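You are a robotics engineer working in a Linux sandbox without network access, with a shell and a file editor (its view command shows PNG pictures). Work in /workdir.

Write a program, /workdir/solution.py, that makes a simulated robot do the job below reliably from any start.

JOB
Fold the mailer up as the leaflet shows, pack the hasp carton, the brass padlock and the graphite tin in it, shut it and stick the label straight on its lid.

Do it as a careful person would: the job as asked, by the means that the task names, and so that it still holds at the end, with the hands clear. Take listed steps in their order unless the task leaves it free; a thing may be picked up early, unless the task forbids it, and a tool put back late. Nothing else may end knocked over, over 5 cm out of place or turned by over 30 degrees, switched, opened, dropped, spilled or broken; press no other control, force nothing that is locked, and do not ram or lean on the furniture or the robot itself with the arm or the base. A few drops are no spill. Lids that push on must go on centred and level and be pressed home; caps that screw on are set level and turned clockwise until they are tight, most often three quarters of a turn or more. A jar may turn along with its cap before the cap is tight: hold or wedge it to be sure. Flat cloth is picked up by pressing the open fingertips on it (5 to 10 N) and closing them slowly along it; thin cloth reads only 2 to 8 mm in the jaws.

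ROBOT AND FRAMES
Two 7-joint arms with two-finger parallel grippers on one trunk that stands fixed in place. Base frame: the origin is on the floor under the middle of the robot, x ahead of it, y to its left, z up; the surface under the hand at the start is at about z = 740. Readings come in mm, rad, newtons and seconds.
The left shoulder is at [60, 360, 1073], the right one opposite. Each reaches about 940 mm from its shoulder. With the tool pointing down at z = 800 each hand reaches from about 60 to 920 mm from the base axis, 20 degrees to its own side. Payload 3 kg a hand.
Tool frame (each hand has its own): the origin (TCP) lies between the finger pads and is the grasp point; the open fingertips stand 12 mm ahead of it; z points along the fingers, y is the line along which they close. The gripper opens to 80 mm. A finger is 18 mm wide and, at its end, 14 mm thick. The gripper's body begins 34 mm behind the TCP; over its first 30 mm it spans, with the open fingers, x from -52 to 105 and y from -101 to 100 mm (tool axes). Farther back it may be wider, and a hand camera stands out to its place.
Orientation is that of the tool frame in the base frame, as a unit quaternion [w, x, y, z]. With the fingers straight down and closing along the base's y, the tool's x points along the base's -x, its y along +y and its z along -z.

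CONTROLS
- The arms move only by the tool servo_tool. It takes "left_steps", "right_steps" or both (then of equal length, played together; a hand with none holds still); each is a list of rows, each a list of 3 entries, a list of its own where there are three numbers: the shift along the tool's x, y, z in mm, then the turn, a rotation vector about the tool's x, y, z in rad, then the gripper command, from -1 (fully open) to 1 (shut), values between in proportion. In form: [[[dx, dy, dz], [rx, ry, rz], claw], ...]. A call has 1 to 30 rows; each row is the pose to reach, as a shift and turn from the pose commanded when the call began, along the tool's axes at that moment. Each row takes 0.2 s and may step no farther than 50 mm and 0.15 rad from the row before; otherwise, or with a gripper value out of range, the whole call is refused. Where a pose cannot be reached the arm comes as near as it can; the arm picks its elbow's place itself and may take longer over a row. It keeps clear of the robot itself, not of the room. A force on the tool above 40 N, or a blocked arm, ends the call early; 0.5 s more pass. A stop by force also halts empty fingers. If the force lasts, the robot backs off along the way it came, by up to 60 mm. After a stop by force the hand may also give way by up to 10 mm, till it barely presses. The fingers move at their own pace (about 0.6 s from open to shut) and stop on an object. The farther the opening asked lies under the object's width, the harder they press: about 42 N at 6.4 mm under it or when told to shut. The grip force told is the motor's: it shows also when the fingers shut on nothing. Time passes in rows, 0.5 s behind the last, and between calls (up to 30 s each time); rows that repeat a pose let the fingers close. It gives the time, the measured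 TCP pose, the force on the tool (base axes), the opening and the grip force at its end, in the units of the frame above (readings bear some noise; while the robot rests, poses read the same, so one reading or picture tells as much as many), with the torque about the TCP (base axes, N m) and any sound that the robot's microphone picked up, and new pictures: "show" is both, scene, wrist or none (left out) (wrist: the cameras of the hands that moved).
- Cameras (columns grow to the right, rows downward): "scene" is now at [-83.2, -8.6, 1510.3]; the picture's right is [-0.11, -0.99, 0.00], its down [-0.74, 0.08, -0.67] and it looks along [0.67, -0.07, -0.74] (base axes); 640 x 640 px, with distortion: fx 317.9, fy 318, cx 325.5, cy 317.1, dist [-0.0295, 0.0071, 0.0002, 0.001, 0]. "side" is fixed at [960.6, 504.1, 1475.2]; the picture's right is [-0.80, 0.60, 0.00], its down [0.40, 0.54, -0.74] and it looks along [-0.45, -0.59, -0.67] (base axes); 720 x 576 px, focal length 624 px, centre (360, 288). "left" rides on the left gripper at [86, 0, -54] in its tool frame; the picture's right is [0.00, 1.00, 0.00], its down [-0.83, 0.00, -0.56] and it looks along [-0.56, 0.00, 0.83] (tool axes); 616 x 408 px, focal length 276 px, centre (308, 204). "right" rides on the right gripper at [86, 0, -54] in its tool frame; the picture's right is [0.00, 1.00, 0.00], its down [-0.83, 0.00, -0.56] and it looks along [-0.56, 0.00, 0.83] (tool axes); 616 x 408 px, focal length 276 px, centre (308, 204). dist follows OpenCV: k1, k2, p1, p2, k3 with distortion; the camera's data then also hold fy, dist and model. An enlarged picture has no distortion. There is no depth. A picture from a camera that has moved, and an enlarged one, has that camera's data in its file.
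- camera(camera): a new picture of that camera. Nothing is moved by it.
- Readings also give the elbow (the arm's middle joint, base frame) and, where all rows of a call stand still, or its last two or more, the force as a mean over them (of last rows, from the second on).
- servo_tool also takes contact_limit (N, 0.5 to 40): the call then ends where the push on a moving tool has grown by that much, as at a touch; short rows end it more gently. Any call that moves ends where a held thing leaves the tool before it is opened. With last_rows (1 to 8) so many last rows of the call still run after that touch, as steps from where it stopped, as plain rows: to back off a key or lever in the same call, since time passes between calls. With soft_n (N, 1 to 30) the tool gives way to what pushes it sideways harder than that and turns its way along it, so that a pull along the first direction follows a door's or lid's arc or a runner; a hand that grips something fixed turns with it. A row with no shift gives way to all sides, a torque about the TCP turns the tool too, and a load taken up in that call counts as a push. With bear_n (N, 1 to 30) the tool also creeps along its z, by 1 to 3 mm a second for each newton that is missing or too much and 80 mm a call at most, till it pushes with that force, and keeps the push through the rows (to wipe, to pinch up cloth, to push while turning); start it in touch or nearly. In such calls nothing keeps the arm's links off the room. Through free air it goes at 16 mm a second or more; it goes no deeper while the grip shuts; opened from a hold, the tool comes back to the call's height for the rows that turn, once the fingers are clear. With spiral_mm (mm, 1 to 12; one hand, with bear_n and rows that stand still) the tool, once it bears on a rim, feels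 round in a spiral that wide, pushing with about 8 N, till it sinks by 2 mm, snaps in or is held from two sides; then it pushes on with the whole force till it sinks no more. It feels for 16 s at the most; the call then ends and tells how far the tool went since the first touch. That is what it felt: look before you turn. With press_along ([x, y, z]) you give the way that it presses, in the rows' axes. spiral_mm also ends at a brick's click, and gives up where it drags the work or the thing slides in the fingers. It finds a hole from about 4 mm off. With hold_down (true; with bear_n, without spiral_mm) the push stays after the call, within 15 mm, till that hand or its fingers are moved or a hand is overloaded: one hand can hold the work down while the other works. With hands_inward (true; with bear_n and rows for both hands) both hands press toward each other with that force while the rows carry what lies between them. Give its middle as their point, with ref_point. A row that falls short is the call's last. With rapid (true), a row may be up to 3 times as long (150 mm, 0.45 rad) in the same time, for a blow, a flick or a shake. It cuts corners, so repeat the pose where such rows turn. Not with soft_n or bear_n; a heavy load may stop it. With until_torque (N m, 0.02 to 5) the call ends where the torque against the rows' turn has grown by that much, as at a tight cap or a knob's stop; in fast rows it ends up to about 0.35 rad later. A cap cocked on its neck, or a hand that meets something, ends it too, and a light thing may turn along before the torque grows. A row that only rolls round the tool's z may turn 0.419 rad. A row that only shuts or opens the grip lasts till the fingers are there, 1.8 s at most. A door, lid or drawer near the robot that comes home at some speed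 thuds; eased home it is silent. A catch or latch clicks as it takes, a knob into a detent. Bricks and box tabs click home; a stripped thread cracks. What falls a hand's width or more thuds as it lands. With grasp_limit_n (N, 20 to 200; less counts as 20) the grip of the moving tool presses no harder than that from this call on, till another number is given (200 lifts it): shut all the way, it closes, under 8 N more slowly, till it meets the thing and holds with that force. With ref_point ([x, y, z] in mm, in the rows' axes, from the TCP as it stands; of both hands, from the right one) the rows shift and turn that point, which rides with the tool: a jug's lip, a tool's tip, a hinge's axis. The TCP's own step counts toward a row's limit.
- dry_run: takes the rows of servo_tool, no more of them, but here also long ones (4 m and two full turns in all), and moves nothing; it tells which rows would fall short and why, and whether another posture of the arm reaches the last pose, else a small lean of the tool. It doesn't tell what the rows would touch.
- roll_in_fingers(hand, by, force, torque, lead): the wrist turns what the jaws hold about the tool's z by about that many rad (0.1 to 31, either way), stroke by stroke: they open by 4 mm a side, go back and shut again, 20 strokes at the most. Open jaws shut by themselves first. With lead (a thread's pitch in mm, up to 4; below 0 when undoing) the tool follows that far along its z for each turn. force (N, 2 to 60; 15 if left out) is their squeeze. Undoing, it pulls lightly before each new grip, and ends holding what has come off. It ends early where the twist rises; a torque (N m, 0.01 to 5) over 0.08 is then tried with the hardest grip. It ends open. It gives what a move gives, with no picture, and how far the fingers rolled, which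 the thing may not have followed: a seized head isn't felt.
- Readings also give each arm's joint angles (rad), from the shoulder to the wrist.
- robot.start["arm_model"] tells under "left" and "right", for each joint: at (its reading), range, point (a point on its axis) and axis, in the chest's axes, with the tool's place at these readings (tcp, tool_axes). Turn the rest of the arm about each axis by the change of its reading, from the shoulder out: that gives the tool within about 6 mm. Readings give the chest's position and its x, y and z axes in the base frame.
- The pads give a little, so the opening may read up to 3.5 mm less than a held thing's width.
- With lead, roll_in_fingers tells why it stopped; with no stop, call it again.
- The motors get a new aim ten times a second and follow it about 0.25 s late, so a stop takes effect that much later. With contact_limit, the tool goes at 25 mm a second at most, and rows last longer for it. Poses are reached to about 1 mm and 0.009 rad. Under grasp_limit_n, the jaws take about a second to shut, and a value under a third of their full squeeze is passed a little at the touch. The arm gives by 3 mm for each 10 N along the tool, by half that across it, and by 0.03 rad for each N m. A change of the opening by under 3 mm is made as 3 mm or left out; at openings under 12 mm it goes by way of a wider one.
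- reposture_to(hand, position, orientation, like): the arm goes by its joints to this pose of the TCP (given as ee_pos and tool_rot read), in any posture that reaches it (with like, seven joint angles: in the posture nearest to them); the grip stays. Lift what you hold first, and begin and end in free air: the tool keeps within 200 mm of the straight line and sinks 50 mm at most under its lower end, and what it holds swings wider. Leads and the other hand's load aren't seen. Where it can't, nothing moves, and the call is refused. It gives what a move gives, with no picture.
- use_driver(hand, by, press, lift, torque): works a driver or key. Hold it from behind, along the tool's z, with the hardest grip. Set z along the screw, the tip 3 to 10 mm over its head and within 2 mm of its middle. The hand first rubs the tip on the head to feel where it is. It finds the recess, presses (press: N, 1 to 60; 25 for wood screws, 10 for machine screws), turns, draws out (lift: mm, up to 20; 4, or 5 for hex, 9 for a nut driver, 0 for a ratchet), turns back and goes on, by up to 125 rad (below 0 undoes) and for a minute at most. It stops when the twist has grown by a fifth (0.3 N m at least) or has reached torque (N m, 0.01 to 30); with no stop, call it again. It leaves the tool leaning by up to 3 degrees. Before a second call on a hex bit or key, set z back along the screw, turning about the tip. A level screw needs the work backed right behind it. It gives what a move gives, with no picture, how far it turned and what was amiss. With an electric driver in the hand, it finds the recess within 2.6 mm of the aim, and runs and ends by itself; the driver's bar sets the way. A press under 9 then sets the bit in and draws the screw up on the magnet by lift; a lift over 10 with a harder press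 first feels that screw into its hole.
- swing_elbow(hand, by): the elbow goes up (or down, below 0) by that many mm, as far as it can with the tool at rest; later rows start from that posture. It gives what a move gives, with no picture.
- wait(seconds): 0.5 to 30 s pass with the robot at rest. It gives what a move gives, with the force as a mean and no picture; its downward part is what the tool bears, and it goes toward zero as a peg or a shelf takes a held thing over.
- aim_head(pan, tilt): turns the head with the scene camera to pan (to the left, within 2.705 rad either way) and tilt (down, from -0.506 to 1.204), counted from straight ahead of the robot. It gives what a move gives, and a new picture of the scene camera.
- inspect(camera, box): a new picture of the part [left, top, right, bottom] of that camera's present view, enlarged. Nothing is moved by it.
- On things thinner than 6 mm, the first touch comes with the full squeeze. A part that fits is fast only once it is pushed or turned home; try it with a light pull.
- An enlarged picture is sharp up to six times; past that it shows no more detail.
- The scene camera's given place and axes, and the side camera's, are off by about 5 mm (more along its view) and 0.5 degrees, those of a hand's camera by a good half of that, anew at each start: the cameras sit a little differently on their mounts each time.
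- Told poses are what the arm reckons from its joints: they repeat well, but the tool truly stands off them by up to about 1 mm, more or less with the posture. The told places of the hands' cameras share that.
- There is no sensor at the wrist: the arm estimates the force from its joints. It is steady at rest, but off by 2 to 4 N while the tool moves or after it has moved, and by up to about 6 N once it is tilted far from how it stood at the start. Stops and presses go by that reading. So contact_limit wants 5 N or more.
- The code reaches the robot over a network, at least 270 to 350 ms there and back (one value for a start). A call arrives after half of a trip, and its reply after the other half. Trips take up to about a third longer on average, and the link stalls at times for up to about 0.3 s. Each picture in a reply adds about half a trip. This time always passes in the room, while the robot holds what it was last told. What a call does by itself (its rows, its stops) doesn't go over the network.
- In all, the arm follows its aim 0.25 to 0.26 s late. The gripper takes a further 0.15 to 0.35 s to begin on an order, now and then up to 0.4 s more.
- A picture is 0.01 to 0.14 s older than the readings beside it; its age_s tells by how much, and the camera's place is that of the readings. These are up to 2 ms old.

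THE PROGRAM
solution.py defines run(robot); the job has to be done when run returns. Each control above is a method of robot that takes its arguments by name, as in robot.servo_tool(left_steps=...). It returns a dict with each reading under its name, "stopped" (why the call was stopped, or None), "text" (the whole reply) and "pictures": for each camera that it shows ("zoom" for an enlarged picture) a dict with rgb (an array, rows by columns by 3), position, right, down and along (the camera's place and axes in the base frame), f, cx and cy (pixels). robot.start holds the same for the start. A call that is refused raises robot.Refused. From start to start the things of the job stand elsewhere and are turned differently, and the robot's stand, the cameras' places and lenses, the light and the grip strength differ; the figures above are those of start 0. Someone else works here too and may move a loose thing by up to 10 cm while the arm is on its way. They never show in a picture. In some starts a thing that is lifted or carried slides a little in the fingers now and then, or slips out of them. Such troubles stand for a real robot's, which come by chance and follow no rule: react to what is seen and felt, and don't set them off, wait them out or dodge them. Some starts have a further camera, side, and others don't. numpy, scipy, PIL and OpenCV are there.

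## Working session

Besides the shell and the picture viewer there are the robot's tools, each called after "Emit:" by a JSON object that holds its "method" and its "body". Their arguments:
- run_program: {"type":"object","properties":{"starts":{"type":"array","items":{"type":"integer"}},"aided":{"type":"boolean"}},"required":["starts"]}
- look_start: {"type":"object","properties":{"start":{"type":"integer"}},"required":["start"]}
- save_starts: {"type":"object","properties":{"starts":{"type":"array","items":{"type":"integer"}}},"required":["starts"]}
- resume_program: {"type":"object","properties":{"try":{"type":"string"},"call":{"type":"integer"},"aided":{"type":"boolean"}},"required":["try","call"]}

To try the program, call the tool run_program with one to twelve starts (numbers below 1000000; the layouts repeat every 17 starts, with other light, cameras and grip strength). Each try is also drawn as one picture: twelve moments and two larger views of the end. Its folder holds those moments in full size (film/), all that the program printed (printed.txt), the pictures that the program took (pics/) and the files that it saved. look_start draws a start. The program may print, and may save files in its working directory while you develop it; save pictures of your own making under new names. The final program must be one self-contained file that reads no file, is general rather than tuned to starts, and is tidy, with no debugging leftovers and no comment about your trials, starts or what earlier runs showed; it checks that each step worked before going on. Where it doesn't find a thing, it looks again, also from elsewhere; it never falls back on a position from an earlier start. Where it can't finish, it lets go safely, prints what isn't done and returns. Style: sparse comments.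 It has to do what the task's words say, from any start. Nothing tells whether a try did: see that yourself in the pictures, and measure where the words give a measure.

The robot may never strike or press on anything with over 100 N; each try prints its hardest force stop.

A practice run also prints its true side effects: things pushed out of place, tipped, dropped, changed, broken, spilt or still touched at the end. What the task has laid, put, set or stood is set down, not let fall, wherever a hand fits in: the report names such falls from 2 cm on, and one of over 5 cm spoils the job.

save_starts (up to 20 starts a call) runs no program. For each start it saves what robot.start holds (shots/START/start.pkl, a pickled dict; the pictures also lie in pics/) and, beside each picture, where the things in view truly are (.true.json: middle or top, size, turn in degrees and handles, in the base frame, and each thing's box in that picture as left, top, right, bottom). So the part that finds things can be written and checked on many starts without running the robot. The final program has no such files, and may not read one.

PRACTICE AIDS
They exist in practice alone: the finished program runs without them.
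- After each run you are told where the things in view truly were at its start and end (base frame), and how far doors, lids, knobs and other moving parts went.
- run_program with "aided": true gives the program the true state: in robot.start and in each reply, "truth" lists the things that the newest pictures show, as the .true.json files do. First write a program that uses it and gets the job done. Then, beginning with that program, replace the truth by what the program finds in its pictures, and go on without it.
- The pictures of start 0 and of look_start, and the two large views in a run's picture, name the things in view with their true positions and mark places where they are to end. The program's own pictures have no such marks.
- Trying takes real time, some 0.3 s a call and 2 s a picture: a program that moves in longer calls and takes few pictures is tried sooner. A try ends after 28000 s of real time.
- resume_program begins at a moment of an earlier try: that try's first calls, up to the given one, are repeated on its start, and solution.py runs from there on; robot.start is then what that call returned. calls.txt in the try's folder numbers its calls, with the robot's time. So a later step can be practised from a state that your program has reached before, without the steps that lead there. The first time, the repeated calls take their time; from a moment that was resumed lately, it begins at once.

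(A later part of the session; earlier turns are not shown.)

View /workdir/runs/063_start0/film.png

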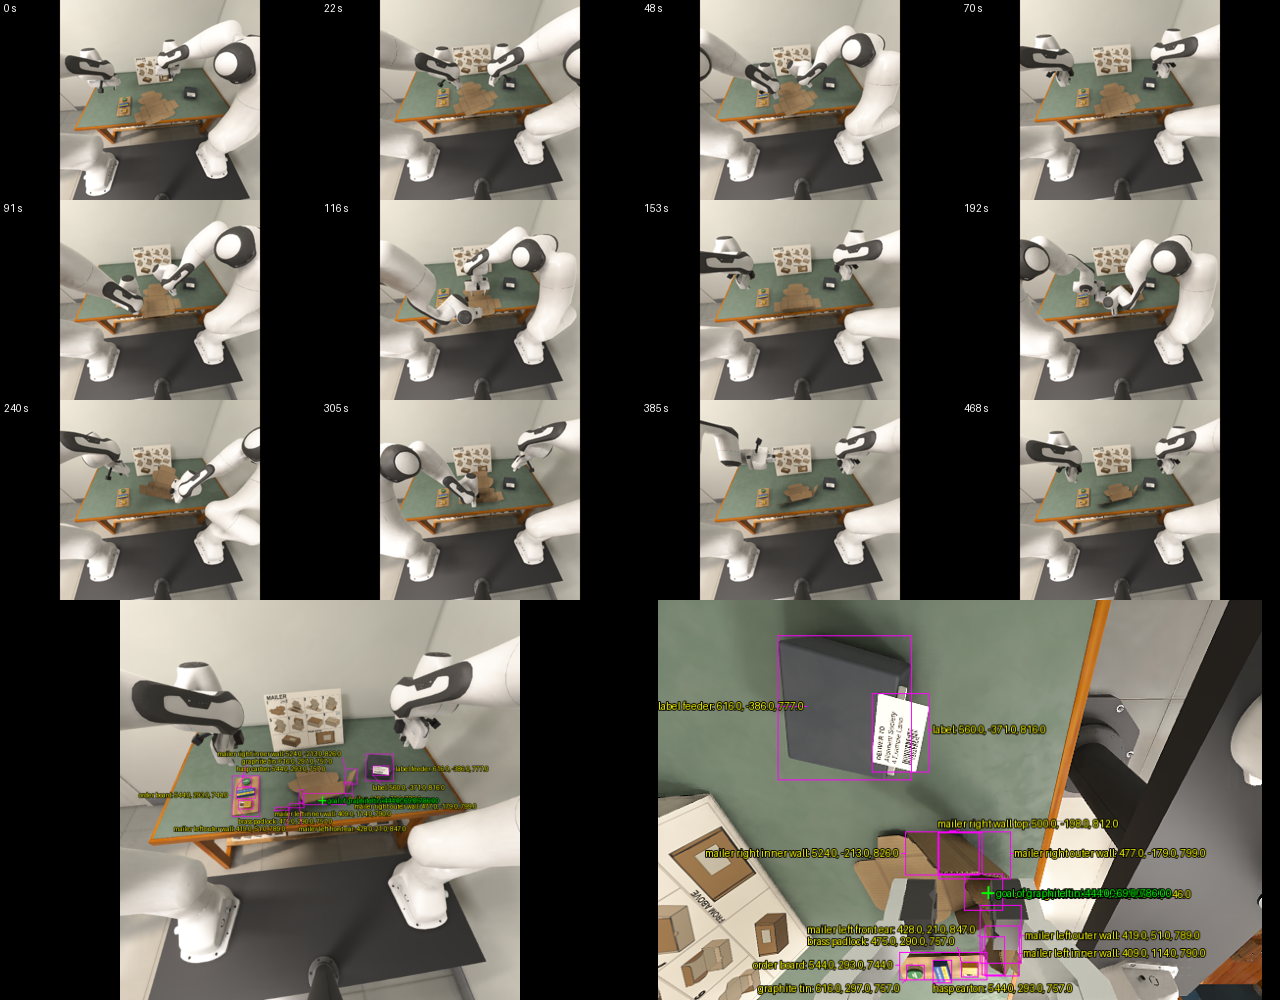

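```bash
cd /workdir && wc -l src/*.py && cat src/a_base.py
```

```text
  399 src/a_base.py
  299 src/b_eyes.py
  583 src/c_job.py
   27 src/d_run.py
 1308 total
"""Folds a mailer box, packs three things into it, shuts it and sticks a label on its lid.

Lengths are in mm and angles in degrees. The mailer's frame stands on the table under the middle
of its bottom, with u towards the lid's hinge and v to the left. A side is +1 (left) or -1 (right).
"""
from collections import namedtuple

import cv2
import numpy as np
from scipy.spatial import cKDTree
from scipy.spatial.transform import Rotation

TABLE = 740.0
LABEL_HEIGHT = 76
LEFT, RIGHT = 1, -1
SIDES = (LEFT, RIGHT)
NAME = {LEFT: 'left', RIGHT: 'right'}
X, Y, Z = np.eye(3)
norm = np.linalg.norm


class Trouble(Exception):
    """A step did not work."""


# ---------------------------------------------------------------- geometry

def sind(a):
    return np.sin(np.radians(a))


def cosd(a):
    return np.cos(np.radians(a))


def unit(v):
    return v / norm(v, axis=-1, keepdims=True)


def turn(v):
    """The rotation by a rotation vector in degrees."""
    return Rotation.from_rotvec(np.radians(v)).as_matrix()


def rotvec(R):
    return Rotation.from_matrix(R).as_rotvec()


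def tool(camera, lean=0, towards=0):
    """Fingers down, the camera on the side of one azimuth, the hand leaning towards another."""
    return turn(lean * (cosd(towards) * Y - sind(towards) * X)) @ turn(camera * Z) @ np.diag([1.0, -1, -1])


def between(keys, parts):
    """The keys after the first, each way between two of them cut into parts."""
    keys = np.array(keys, float)
    return [a + (b - a) * (i + 1) / parts for a, b in zip(keys, keys[1:]) for i in range(parts)]


class Pose(namedtuple('Pose', 'p R gap')):
    def shifted(self, by):
        return self._replace(p=self.p + by)

    def opened(self, gap):
        return self._replace(gap=gap)


class Frame:
    def __init__(self, origin, axes):
        self.origin, self.axes = np.array(origin, float), axes

    @classmethod
    def flat(cls, place, yaw):
        return cls([place[0], place[1], TABLE], turn(yaw * Z))

    @property
    def yaw(self):
        return np.degrees(np.arctan2(self.axes[1, 0], self.axes[0, 0]))

    def point(self, q):
        return self.origin + np.asarray(q, float) @ self.axes.T

    def local(self, p):
        return (np.asarray(p, float) - self.origin) @ self.axes

    def pose(self, q, R, gap, tip=(0, 0, 12)):
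        """The pose that puts the tool's point tip at q."""
        R = self.axes @ R
        return Pose(self.point(q) - R @ np.asarray(tip, float), R, gap)

    def moved(self, by, yaw=0):
        return Frame(self.point(by), self.axes @ turn(yaw * Z))

    def towards(self, other, part):
        by = np.degrees(rotvec(other.axes @ self.axes.T))
        return Frame(self.origin + part * (other.origin - self.origin), turn(part * by) @ self.axes)

    def rolled(self, angle):
        """Tipped about a line on the table; a positive angle lifts the left side."""
        pivot, R = -140 * np.sign(angle) * Y, turn(angle * X)
        return Frame(self.point(pivot - R @ pivot), self.axes @ R)

    def distance(self, other):
        corners = [(u, v, 30) for u in (-56, 56) for v in (-93, 93)]
        return norm(self.point(corners) - other.point(corners), axis=1).max()


# ---------------------------------------------------------------- arms

class Chain:
    """The kinematics of one arm."""

    def __init__(self, model, chest):
        self.zero = np.array(model['at'])
        self.low, self.high = np.array(model['range']).T
        self.points = np.array(model['point']) + chest
        self.axes = unit(np.array(model['axis']))
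        self.tcp, self.tool = np.array(model['tcp']) + chest, np.array(model['tool_axes']).T

    def forward(self, q):
        R, t, points, axes = np.eye(3), np.zeros(3), [], []
        turns = Rotation.from_rotvec(self.axes * (q - self.zero)[:, None]).as_matrix()
        for p, a, Q in zip(self.points, self.axes, turns):
            points.append(R @ p + t)
            axes.append(R @ a)
            t, R = t + R @ (p - Q @ p), R @ Q
        return R @ self.tcp + t, R @ self.tool, np.array(points), np.array(axes)

    def solve(self, pose, q, rounds=40):
        """Joint angles for a pose, and how far they keep from their ends."""
        for i in range(rounds):
            p, R, points, axes = self.forward(q)
            error = np.r_[(pose.p - p) / 300, rotvec(pose.R @ R.T)]
            if i > 10 and error @ error < 1e-5:
                break
            J = np.c_[np.cross(axes, p - points) / 300, axes].T
            inverse = J.T @ np.linalg.inv(J @ J.T + 2e-3 * np.eye(6))
            pull = -0.3 * ((2 * q - self.low - self.high) / (self.high - self.low)) ** 5
            pull[2] -= 0.05 * q[2]
            step = inverse @ error + (pull - inverse @ J @ pull) * (i < rounds - 10)
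            q = np.clip(q + step * min(1, 0.35 / np.abs(step).max()), self.low, self.high)
        return q, np.minimum(q - self.low, self.high - q).min() - 5 * norm(error)

    def posture(self, way):
        """The posture for a way's first pose from which the whole way is best in reach."""
        best = (-np.inf, None)
        for twist in (0, -1.5, 1.5):
            for roll in (-2.8, -1.0, 1.0):
                first, least = self.solve(way[0], np.array([0, 0.3, 0, 2.0, twist, 0.9, roll]), 60)
                q, cost = first, 0.12 * abs(first[4])
                for pose in way[1:]:
                    if min(least, 0.5) - cost < best[0]:
                        break
                    q, margin = self.solve(pose, q)
                    least = min(least, margin)
                best = max(best, (min(least, 0.5) - cost, first), key=lambda b: b[0])
        return best


class Arms:
    """Moves both hands through poses given in the base frame."""

    def __init__(self, robot):
        self.robot, self.readings, self.clicks = robot, robot.start, 0
        chest = np.array(robot.start['chest position'])
        self.chains = {s: Chain(robot.start['arm_model'][NAME[s]], chest) for s in SIDES}
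        self.aim = {s: self.pose(s) for s in SIDES}

    def call(self, name, **arguments):
        try:
            reply = getattr(self.robot, name)(**arguments)
        except self.robot.Refused as reason:
            raise Trouble(f'{name} was refused: {reason}')
        if 'left_ee_pos' in reply:
            self.readings = reply
        self.clicks += sum(line.count('click') for line in reply['text'].split('\n') if line.startswith('heard'))
        return reply

    def wait(self, seconds):
        self.call('wait', seconds=seconds)

    def width(self, s):
        return self.readings[NAME[s] + '_gripper_width']

    def force(self, s):
        return np.array(self.readings[NAME[s] + '_ft_force'])

    def pose(self, s):
        w, x, y, z = self.readings[NAME[s] + '_tool_rot']
        R = Rotation.from_quat([x, y, z, w]).as_matrix()
        return Pose(np.array(self.readings[NAME[s] + '_ee_pos']), R, min(80, self.width(s)))

    def rows(self, s, way, step, swivel):
        rows, last = [], self.aim[s]
        for pose in way:
            by = np.degrees(rotvec(last.R.T @ pose.R))
            n = int(max(1, np.ceil(norm(pose.p - last.p) / step - 1e-6), np.ceil(norm(by) / swivel)))
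            rows += [Pose(last.p + (pose.p - last.p) * k, last.R @ turn(by * k), pose.gap)
                     for k in np.arange(1, n + 1) / n]
            last = pose
        return rows

    def move(self, ways, step=35, swivel=8, carrying=False, **options):
        """Plays the hands' ways together. False where a touch or the loss of a load ended them early."""
        plan = {s: self.rows(s, way, step, swivel) for s, way in ways.items()}
        count = max(map(len, plan.values()))
        plan = {s: rows + rows[-1:] * (count - len(rows)) for s, rows in plan.items()}
        done = 0
        while done < count:
            steps = {}
            for s, rows in plan.items():
                p, R, _ = self.aim[s]
                steps[NAME[s] + '_steps'] = [[((row.p - p) @ R).tolist(), rotvec(R.T @ row.R).tolist(),
                                              float(1 - row.gap / 40)] for row in rows[done:done + 30]]
            reply = self.call('servo_tool', **steps, **options)
            stopped = reply['stopped']
            done = min(count, done + (int(stopped.split('row ')[1].split()[0].strip(':,')) if stopped else 30))
            for s, rows in plan.items():
                wanted, reached = rows[done - 1], self.pose(s).opened(rows[done - 1].gap)
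                short = any(key.startswith(NAME[s] + ' hand out of reach') for key in reply)
                self.aim[s] = reached if short or stopped else wanted
                if short and not stopped and norm(reached.p - wanted.p) > 12:
                    raise Trouble(f'the {NAME[s]} hand fell short of a pose')
            if stopped and 'held thing' in stopped and not carrying:
                return self.move({s: rows[done:] or rows[-1:] for s, rows in plan.items()}, step, swivel,
                                 **options)
            if stopped and ('held thing' in stopped or 'as much as was asked' in stopped):
                return False
            if stopped:
                raise Trouble(stopped)
        return True

    def set_gap(self, s, gap, **options):
        self.move({s: [self.aim[s].opened(gap)] * 3}, **options)

    def swing(self, s, way):
        """Goes by the joints to a way's first pose, in a posture that suits the rest of it."""
        x, y, z, w = Rotation.from_matrix(way[0].R).as_quat()
        reply = self.call('reposture_to', hand=NAME[s], position=way[0].p.tolist(), orientation=[w, x, y, z],
                          like=self.chains[s].posture(way)[1].tolist())
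        self.aim[s] = self.pose(s).opened(self.aim[s].gap)
        if reply['stopped']:
            raise Trouble(reply['stopped'])


# ---------------------------------------------------------------- the mailer's shape

def mirrored(half):
    return half + [(a, -b) for a, b in half[::-1]]


EAR = [(0, 3.3), (48, 3.8), (52, 8), (52, 41.3), (27.5, 55), (0, 56.3)]
WING = [(0, 2.3), (7.5, 3.6), (16, 7.2), (24.5, 14), (32.7, 24), (41, 35), (49, 48), (49, 85), (0, 101.5)]
FLAP = mirrored([(0, 77.5), (32, 77.5), (42, 73.5), (49, 64.5), (51, 54)])
FOLDS = ['front', 'back', 'lid', 'flap'] + [(name, s) for s in SIDES for name in (
    'front ear', 'back ear', 'wing', 'outer', 'top', 'inner')]


def panels(shape):
    """For the fold angles in shape: each panel's corners on both faces, and its axes."""
    found = []

    def add(angle, hinge, out, along, inner, outline):
        out, inner = out * cosd(angle) + inner * sind(angle), inner * cosd(angle) - out * sind(angle)
        middle = hinge + np.array(outline) @ [out, along]
        found.append((np.r_[middle + 1.5 * inner, middle - 1.5 * inner], np.c_[out, along, inner]))
        return hinge, out, inner

    add(0, 1.5 * Z, X, Y, Z, mirrored([(-56.5, 93.3), (56.5, 93.3)]))
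    front = add(shape['front'], 1.5 * Z - 56.5 * X, -X, Y, Z, mirrored([(0, 90), (58.3, 90)]))
    back = add(shape['back'], 1.5 * Z + 56.5 * X, X, Y, Z, mirrored([(0, 90), (57.9, 90)]))
    lid = add(shape['lid'], back[0] + 57.9 * back[1], back[1], Y, back[2], mirrored([(0, 82), (109.4, 82)]))
    add(shape['flap'], lid[0] + 109.4 * lid[1], lid[1], Y, lid[2], FLAP)
    for s in SIDES:
        for name, (hinge, out, inner), half, outline in (
                ('front ear', front, 90, EAR), ('back ear', back, 90, EAR), ('wing', lid, 82, WING)):
            add(shape[name, s], hinge + half * s * Y, s * Y, out, inner, outline)
        hinge, out, inner = 1.5 * Z + 93.3 * s * Y, s * Y, Z
        for name, length, near, far in (('outer', 57.9, 58, 58.2), ('top', 7, 54, 54), ('inner', 56.6, 54, 51)):
            hinge, out, inner = add(shape[name, s], hinge, out, X, inner, mirrored([(0, near), (length, far)]))
            hinge = hinge + length * out
    return found


# ---------------------------------------------------------------- poses of the hands on the mailer

def sided(s, camera, back, out):
    """The tool on side s, leaning back and outwards; the camera's azimuth as on the right side."""
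    return tool(-s * camera, np.hypot(back, out), np.degrees(np.arctan2(s * out, back)))


def behind_side(F, s, u, z):
    """Shut fingers at the edge of a flat side wall. The right hand leans away from the label feeder."""
    return F.pose([u, 163 * s, z], tool(90 * s, 35 * (s == RIGHT), 90), 0, (-5.7 * (s == RIGHT), 0, 12))


def on_bottom(F, z):
    return F.pose([25, -10, z], tool(180, 40, 0), 80, (-7, 0, 11))


def under_front(F, u, z, v=32):
    return F.pose([u, v, z], tool(0, 35, 180), 80, (8.7, 46.6, 12))


def against_front(F, angle):
    return under_front(F, -56.5 - 48 * cosd(angle) - 1.5 * sind(angle), 1.5 + 48 * sind(angle) - 1.5 * cosd(angle))


def on_front(F, s, v, gap, wall=90, up=0, lean=0):
    M = turn((wall - 90) * Y)
    return F.pose([-56.5, v, 1.5 + up] + 47 * M @ Z, M @ tool(90 * s, lean, 90 * s), gap, (0, 0, 0))


def on_wing(F, back, lid, gap, out=0, du=0):
    M = turn(-lid * Y)
    hinge = np.array([56.5 + 57.9 * cosd(back) + du, 0, 1.5 + 57.9 * sind(back)])
    return F.pose(hinge + M @ [64, 112 + out, 0], M @ turn(-30 * Z) @ tool(180, 90, 90), gap, (0, 0, 0))


def ear_point(s, end, wall, angle, radius, height, off):
    up, inner = end * cosd(wall) * X + sind(wall) * Z, cosd(wall) * Z - end * sind(wall) * X
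    out = s * Y
    return (np.array([56.5 * end, 90 * s, 1.5]) + height * up + radius * (out * cosd(angle) + inner * sind(angle))
            - off * (inner * cosd(angle) - out * sind(angle)))


def at_back_ear(F, s, angle, off=None, up=0, radius=42):
    k = angle / 150
    off = np.interp(angle, [0, 40, 150], [19, 12, 12.5]) if off is None else off
    return F.pose(ear_point(s, 1, 80 + 4 * k, angle, radius, 34 + up, off),
                  sided(s, 217 - 60 * k, -2 - 14 * k, 46 - 27 * k), 0, (0, -6.6 * s, 6))


def at_front_ear(F, s, angle, off=13, up=0):
    return F.pose(ear_point(s, -1, 90, angle, 40, 35 + up, off), sided(s, 140, 4, 8), 80, (0, -46.6 * s, 6))


def under_side(F, s, angle, radius, lean, gap=20):
    return F.pose([0, s * (93.3 + radius * cosd(angle)), 1.5 + radius * sind(angle)],
                  sided(s, 180, 0, lean), gap, (0, -s * (gap / 2 + 13.3), 12))


def astride_side(F, s, v, z, gap, lean):
    """The outer finger's inner edge at v and z, the other finger inside the box."""
    return F.pose([0, s * v, z], sided(s, 180, 0, lean), gap, (0, s * gap / 2, 12))


def over_ears(F, z, gap, u=0, out=0):
    return F.pose([u, 92 + out, z], tool(-90, 84, 90), gap, (-8.7, 0, 4.5))


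def ray(angle):
    return sind(angle) * Z - cosd(angle) * X


def lid_point(lift, along, out=0):
    """A point of the lid, which stands lift degrees above shut."""
    return np.array([56.5, 0, 59.4]) + along * ray(lift) + out * ray(lift + 90)


def flap_point(lift, flap, along, out=0):
    return lid_point(lift, 109.4) + along * ray(lift - flap) + out * ray(lift - flap + 90)


def on_flap(F, s, lift, flap, gap, back=0):
    R = turn((lift - flap - 90) * Y) @ tool(90 * s, 20, 90 * s)
    return F.pose(flap_point(lift, flap, 40) + 42 * s * Y, R, gap, (0, 0, back))


def behind_wing(F, s, lift, angle, off=0):
    k = np.clip((angle - 80) / 20, 0, 1)
    radius = np.interp(angle, [0, 90, 160], [36, 44, 40]) - 13.3 * k * np.clip((150 - angle) / 50, 0, 1)
    q = (lid_point(lift, 74, (1.5 + off) * cosd(angle) - radius * sind(angle))
         + s * Y * (82 + radius * cosd(angle) + (1.5 + off) * sind(angle)))
    R = turn((lift - 92) * Y) @ tool(-90 * s, 70, 90 * s)
    return F.pose(q, R, 60, (6, np.sign(R[0, 1]) * (30 + 13.3 * k), 12))


def over_corner(F, lift, flap, lean=None, off=0):
    """The front finger on the flap and, unless a lean is given, the back finger on the lid."""
    q = flap_point(lift, flap, 30, 1.5 + off)
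    if lean is None:
        lean = lift + np.degrees(np.arcsin((q - lid_point(lift, 0, 1.5)) @ ray(lift + 90) / 40))
    R = turn(lean * Y) @ tool(90)
    k = np.clip((lift - flap - lean) / 15 + 0.5, 0, 1)
    return F.pose(q, R, 40, (0, -np.sign(R[0, 1]) * (20 + 13.3 * k), 12))


def behind_box(F, du=0, dz=0, dv=0):
    return F.pose([59 + du, dv, 46 + dz], tool(0, 38, 0), 50, (-6, 0, 11.7))


def at_label(L, y, z, gap):
    """The right hand at the near right corner of a label whose frame is L."""
    return L.pose([-17.5, y, z], tool(180, 55, -90), gap)


def on_label(L, x, z, y=26):
    return L.pose([x, y, z], tool(90, 35, 90), 0, (6, 0, 11.7))
```

```bash
cd /workdir && cat src/b_eyes.py
```

```text
# ---------------------------------------------------------------- pictures

class View:
    """A picture with its camera. Colours are told as warmth and greenness, counted from the table's."""

    def __init__(self, camera, picture, eyes):
        self.camera, self.mount = camera, eyes.mounts[camera]
        self.place = np.array(picture['position'])
        self.axes = unit(np.array([picture[k] for k in ('right', 'down', 'along')])).T
        self.f, self.centre = picture['f'], np.array([picture['cx'], picture['cy']]) - 0.5
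        r, g, b = cv2.split(np.log(cv2.GaussianBlur(picture['rgb'].astype(np.float32), (0, 0), 1.2) + 6))
        colours = np.dstack([r - b, g - (r + b) / 2, (r + g + b) / 3])
        if camera not in eyes.table:
            greenish = colours[(colours[..., 1] > 0.08) & (colours[..., 0] < 0.35)]
            if len(greenish) < 5000:
                raise Trouble('the table is not in view')
            eyes.table[camera] = np.median(greenish, 0) * [1, 1, 0]
        self.colours = (colours - eyes.table[camera]).astype(np.float32)

    def eye(self, mount=None):
        mount = self.mount if mount is None else mount
        return Frame(self.place + self.axes @ mount[:3], self.axes @ turn(mount[3:]))

    def sample(self, pixels):
        return cv2.remap(self.colours, pixels.astype(np.float32), None, cv2.INTER_LINEAR, borderValue=(9, 9, 0))

    def plan(self, frame, z, half, step):
        """The colours on the plane z of a frame; rows run along its x and columns along its y."""
        a = np.arange(-half, half + step / 2, step)
        q = self.eye().local(frame.point(np.stack(np.broadcast_arrays(a[:, None], a, z), -1)))
        return self.sample(q[..., :2] / np.maximum(q[..., 2:], 1) * self.f + self.centre)

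    def outline(self):
        """Where card meets table: rays, their normals towards the table, and the angle from ray to ray."""
        warm = self.colours[..., 0]
        lines = cv2.findContours(np.uint8(warm > 0.25), cv2.RETR_LIST, cv2.CHAIN_APPROX_NONE)[0]
        x, y = np.concatenate([line[::3, 0] for line in lines if len(line) > 40] + [np.zeros((1, 2), int)]).T
        smooth = cv2.GaussianBlur(warm, (0, 0), 1.5)
        out = -unit(np.c_[cv2.Sobel(smooth, -1, 1, 0)[y, x], cv2.Sobel(smooth, -1, 0, 1)[y, x]] + 1e-9)
        across = self.sample(np.c_[x, y][:, None] + out[:, None] * np.arange(-5, 5)[:, None])
        good = is_card(across[:, 0]) & is_table(across[:, -1])
        profile = across[good, :, 0]
        part = np.clip((profile - profile[:, -1:]) / (profile[:, :1] - profile[:, -1:]), 0, 1)
        pixels = np.c_[x, y][good] + out[good] * (part.sum(1)[:, None] - 5.5)
        rays = unit(np.c_[pixels - self.centre, np.full(len(pixels), self.f)])
        normals = unit(np.cross(np.cross(rays, np.c_[out[good], np.zeros(len(rays))]), rays))
        return rays, normals, 3 / self.f


def is_table(c):
    return (np.abs(c[..., 0]) < 0.22) & (np.abs(c[..., 1] - 0.02) < 0.08)


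def is_card(c):
    return (np.abs(c[..., 0] - 0.58) < 0.3) & (np.abs(c[..., 1] + 0.07) < 0.09)


def is_grey(c):
    return (np.abs(c[..., 0] - 0.05) < 0.25) & (np.abs(c[..., 1] + 0.14) < 0.07)


def blobs(mask, half, step, bridge):
    """The outlines of a plan's patches in mm, the largest first, without gaps and spurs under bridge."""
    disc = cv2.getStructuringElement(cv2.MORPH_ELLIPSE, (int(bridge / step) | 1,) * 2)
    mask = cv2.morphologyEx(cv2.morphologyEx(cv2.medianBlur(np.uint8(mask), 3), cv2.MORPH_CLOSE, disc),
                            cv2.MORPH_OPEN, disc)
    lines = cv2.findContours(mask, cv2.RETR_EXTERNAL, cv2.CHAIN_APPROX_NONE)[0]
    return sorted((np.float32(line[:, 0, ::-1] * step - half) for line in lines), key=cv2.contourArea, reverse=True)


def rectangle(points, frame):
    """The frame (x across the long sides) and the size of the least rectangle round points of a frame."""
    centre, (a, b), angle = cv2.minAreaRect(points)
    found = frame.moved([*centre, 0], angle + 90 * (a > b))
    return found.moved([0, 0, 0], 180 * (found.axes[:, 0] @ frame.axes[:, 0] < 0)), np.array(sorted((a, b)))


# ---------------------------------------------------------------- finding the mailer

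def corners_of(frame, shape):
    return [frame.point(corners) for corners, _ in panels(shape)]


def silhouette(corners, eye):
    """Points along the mailer's outline: rays, outward normals, distances and their edges' two corners."""
    ends, owners, first = [], [], 0
    for i, panel in enumerate(corners):
        rays = unit(eye.local(panel))
        middle = unit(rays.sum(0))
        a = unit(np.cross(middle, Y + 0.01 * X))
        flat = rays @ np.c_[a, np.cross(middle, a)] / np.maximum(rays @ middle, 0.02)[:, None]
        hull = cv2.convexHull(np.float32(flat), clockwise=True, returnPoints=False)[:, 0] + first
        ends += zip(hull, np.roll(hull, -1))
        owners += [i] * len(hull)
        first += len(panel)
    ends, owners, points = np.array(ends), np.array(owners), eye.local(np.concatenate(corners))
    a, b = points[ends[:, 0]], points[ends[:, 1]]
    normals = unit(np.cross(a, b))
    counts = np.ceil(norm(b - a, axis=1) / 4).astype(int)
    edge = np.repeat(np.arange(len(ends)), counts)
    along = (np.arange(len(edge)) - np.repeat(np.cumsum(counts) - counts, counts) + 0.5) / counts[edge]
    spots = a[edge] + (b - a)[edge] * along[:, None]
    outside = np.maximum.reduceat((spots + normals[edge]) @ normals.T, np.flatnonzero(np.diff(owners, prepend=-1)), 1)
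    free = (outside > 0).all(1)
    return unit(spots[free]), normals[edge[free]], norm(spots[free], axis=1), ends[edge[free]]


Fit = namedtuple('Fit', 'frame shape mounts length share')
ON_TABLE = (15, 15, 0, 0, 0, 5)
IN_HAND = (8, 8, 8, 5, 4, 4)


def fit_mailer(views, frame, shape, play, loose, mount_play=(0,) * 6):
    """Fits the mailer's outline to the views.

    play, loose and mount_play tell how far the pose, the folds and the cameras may be off. Also gives the
    length of outline that matched, and its share of all that lies near.
    """
    cameras = sorted({view.camera for view in views})
    spread = np.r_[play, [loose.get(k, 0) for k in FOLDS], np.tile(mount_play, len(cameras))].astype(float)
    free = np.flatnonzero(spread)
    outlines = [view.outline() for view in views]

    def model(x):
        full = np.zeros(len(spread))
        full[free] = x * spread[free]
        moved = Frame(frame.point(full[:3]), frame.axes @ turn(full[3:6]))
        folded = {k: shape[k] + by for k, by in zip(FOLDS, full[6:])}
        changes = dict(zip(cameras, full[6 + len(FOLDS):].reshape(-1, 6)))
        mounts = {view.camera: view.mount + changes[view.camera] for view in views}
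        return moved, folded, mounts

    def misses(x, matches):
        moved, folded, mounts = model(x)
        points, found = np.concatenate(corners_of(moved, folded)), []
        for view, (rays, ends, depth) in zip(views, matches):
            q = view.eye(mounts[view.camera]).local(points)
            found.append((unit(np.cross(q[ends[:, 0]], q[ends[:, 1]])) * rays).sum(1) * depth)
        return np.concatenate(found)

    x = np.zeros(len(free))
    for scale in (12, 9, 7, 5, 4, 3, 2, 1.5, 1.2, 1, 1):
        moved, folded, mounts = model(x)
        corners, matches, gaps, lengths = corners_of(moved, folded), [], [], []
        for view, (rays, normals, pitch) in zip(views, outlines):
            spots, outward, depth, ends = silhouette(corners, view.eye(mounts[view.camera]))
            k = (6 + 2 * scale) / np.median(depth)
            gap, i = cKDTree(np.c_[spots, k * outward]).query(np.c_[rays, k * normals])
            near = gap * depth[i] < 40
            matches.append((rays[near], ends[i[near]], depth[i[near]]))
            gaps.append((gap * depth[i])[near])
            lengths.append(pitch * depth[i[near]])
        miss, gaps, lengths = misses(x, matches), np.concatenate(gaps), np.concatenate(lengths)
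        weights = lengths / 6 / (scale ** 2 + miss ** 2) / (1 + (gaps / (4 + 2 * scale)) ** 4)
        J = np.array([misses(x + 0.01 * d, matches) - miss for d in np.eye(len(x))]).T / 0.01
        x -= np.linalg.solve(J.T @ (weights[:, None] * J) + np.eye(len(x)), J.T @ (weights * miss) + x)
    length = lengths[(np.abs(miss) < 2) & (gaps < 8)].sum()
    return Fit(*model(x), length, length / (lengths[gaps < 20].sum() + 1))


def search_mailer(view, shape, near, reach, yaws):
    """The pose on the table, within reach of a place, at which the mailer's outline covers the most card."""
    step, size, eye, best = 3, 390, view.eye().origin, (-np.inf, None)
    plan = view.plan(Frame.flat(near, 0), 0, reach + size, step)
    evidence = np.float32(is_card(plan)) - is_table(plan)
    for yaw in yaws:
        cover = np.zeros((2 * size // step + 1,) * 2, np.uint8)
        for panel in corners_of(Frame.flat(near, yaw), shape):
            cast = eye + (panel - eye) * ((eye[2] - TABLE) / (eye[2] - panel[:, 2:]))
            cv2.fillConvexPoly(cover, cv2.convexHull(np.int32((cast[:, 1::-1] - near[1::-1] + size) / step + 0.5)), 1)
        template = 2 * np.float32(cover) - cv2.dilate(cover, np.ones((11, 11), np.uint8))
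        _, score, _, (column, row) = cv2.minMaxLoc(cv2.matchTemplate(evidence, template, cv2.TM_CCORR))
        best = max(best, (score, Frame.flat(near[:2] + step * np.array([row, column]) - reach, yaw)),
                   key=lambda b: b[0])
    return best[1]


# ---------------------------------------------------------------- finding the other things

def find_edge(view, y):
    """The x of the table's front edge, whose wooden rim is 15 mm wide."""
    plan = view.plan(Frame.flat((400, y), 0), 0, 300, 1)
    seam = ((plan[:-12, :, 0] > 0.8) & is_table(plan[12:])).sum(1)
    if seam.max() < 100:
        return None
    return 106 + np.flatnonzero(seam > 0.6 * seam.max()).mean() - 15


def find_label(view, near, half):
    """The frame of the label on its feeder, with x towards the feeder's body."""
    step = 1 + (half > 200)
    plan = view.plan(near, LABEL_HEIGHT, half, step / 2)
    table = plan[is_table(plan), 2]
    if len(table) < 100:
        return None
    level = np.median(table)
    for line in blobs(is_grey(plan) & (plan[..., 2] > level + 0.25), half, step / 2, 9)[:12]:
        frame, size = rectangle(line, near)
        behind = view.plan(frame.moved(70 * X), LABEL_HEIGHT, 30, 3)
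        if np.abs(size - (50, 76)).max() < 9 and np.median(behind[..., 2]) < level:
            return frame
    return None


def shine(c):
    """How much of a patch is bare steel."""
    return ((np.abs(c[..., 0] - 0.15) < 0.25) & (c[..., 1] < -0.06)).sum()


def find_good(view, name, near, floor, half):
    """The frame of the spot to grip on one of the goods; the fingers close along its y."""
    step = 0.5 + (half > 120)
    plan = view.plan(near, floor + 9, half, step)
    warm, green = plan[..., 0], plan[..., 1]
    blue, yellow = (warm < -0.2) & (green < 0), (np.abs(warm - 1.2) < 0.75) & (green > 0.05)
    by_blue = cv2.distanceTransform(cv2.medianBlur(np.uint8(~blue), 5), cv2.DIST_L2, 3) < 17 / step
    mask, wanted = {'carton': (blue | yellow & by_blue, (42, 90)), 'padlock': (yellow & ~by_blue, (40, 44)),
                    'tin': ((warm < 0.3) & (green > 0.15), (45, 49))}[name]
    for line in blobs(mask, half, step, 8)[:6]:
        frame, size = rectangle(line, near)
        if np.abs(size - wanted).max() > 13:
            continue
        if name == 'padlock':
            turns = [frame.moved([0, 0, 0], a) for a in (0, 90, 180, 270)]
            return max(turns, key=lambda f: shine(view.plan(f.moved(32 * X), floor + 8, 13, 1)))
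        return frame.moved([0, 0, 0], 90)
    return None


class Room:
    """How much free table there is round the flat mailer."""
    STEP, HALF = 3, 600

    def __init__(self, view, box, edge):
        self.frame, self.edge = Frame.flat(box.origin, 0), edge
        free = np.uint8(is_table(view.plan(self.frame, 0, self.HALF, self.STEP)))
        free[:int((edge + 25 - box.origin[0] + self.HALF) / self.STEP)] = 1
        self.outline = np.concatenate([between(np.r_[c[:len(c) // 2], c[:1]], 6)
                                       for c, _ in panels(dict.fromkeys(FOLDS, 0))])
        blank = np.zeros_like(free)
        for panel in corners_of(box, dict.fromkeys(FOLDS, 0)):
            cv2.fillConvexPoly(blank, cv2.convexHull(self.cells(panel)[:, ::-1].copy()), 1)
        free = cv2.medianBlur(free | cv2.dilate(blank, np.ones((5, 5), np.uint8)), 5)
        self.distance = cv2.distanceTransform(free, cv2.DIST_L2, 5) * self.STEP

    def cells(self, points):
        return np.int32(np.clip(self.frame.local(points)[:, :2] + self.HALF, 0, 2 * self.HALF) / self.STEP)

    def clearance(self, points):
        return self.distance[tuple(self.cells(points).T)].min()

    def place(self, box, xs, y, reach):
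        """A place square to the table with room round it and on the way there, near x = 490 and that y."""
        def worth(goal):
            on_way = min(self.clearance(box.towards(goal, k).point(self.outline)) for k in (0.25, 0.5, 0.75))
            return (min(self.clearance(goal.point(self.outline)), 40) + min(on_way, 12) * 3
                    - 0.15 * norm(goal.origin[:2] - (490, y)))

        return max((Frame.flat((x, box.origin[1] + by), 0) for x in xs for by in range(-reach, reach + 1, 10)),
                   key=worth)


class Eyes:
    """Takes enlarged pictures, and keeps what is known about the cameras."""

    def __init__(self, arms):
        self.arms, self.table = arms, {}
        self.mounts = {camera: np.zeros(6) for camera in ('scene', 'left', 'right')}
        self.latest = dict(arms.robot.start['pictures'])
        self.seats = {}
        for s in SIDES:
            hand, picture = arms.pose(s), self.latest[NAME[s]]
            axes = np.array([picture[k] for k in ('right', 'down', 'along')]).T
            self.seats[NAME[s]] = s, hand.R.T @ (picture['position'] - hand.p), hand.R.T @ axes

    def aim_head(self, point):
        x, y, z = point - self.latest['scene']['position']
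        reply = self.arms.call('aim_head', pan=np.arctan2(y, x), tilt=min(1.2, np.arctan2(-z, np.hypot(x, y))))
        self.latest['scene'] = reply['pictures']['scene']

    def see(self, camera, points):
        """A view enlarged about some points, or None if they lie outside the camera's picture."""
        picture = self.latest[camera]
        eye = Frame(picture['position'], np.array([picture[k] for k in ('right', 'down', 'along')]).T)
        if camera in self.seats:
            s, place, axes = self.seats[camera]
            hand = self.arms.pose(s)
            eye = Frame(hand.p + hand.R @ place, hand.R @ axes)
        q, size = eye.local(points), np.array(picture['rgb'].shape[1::-1])
        pixels = q[:, :2] / np.maximum(q[:, 2:], 1) * picture['f'] + [picture['cx'], picture['cy']]
        low, high = np.clip(pixels.min(0) - 12, 0, size), np.clip(pixels.max(0) + 12, 0, size)
        if (high - low).min() < 30:
            return None
        half = size * np.clip(((high - low) / size).max(), 0.2, 1) / 2
        middle = np.clip((low + high) / 2, half, size - half)
        box = np.r_[middle - half, middle + half].round().astype(int).tolist()
        return View(camera, self.arms.call('inspect', camera=camera, box=box)['pictures']['zoom'], self)
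```

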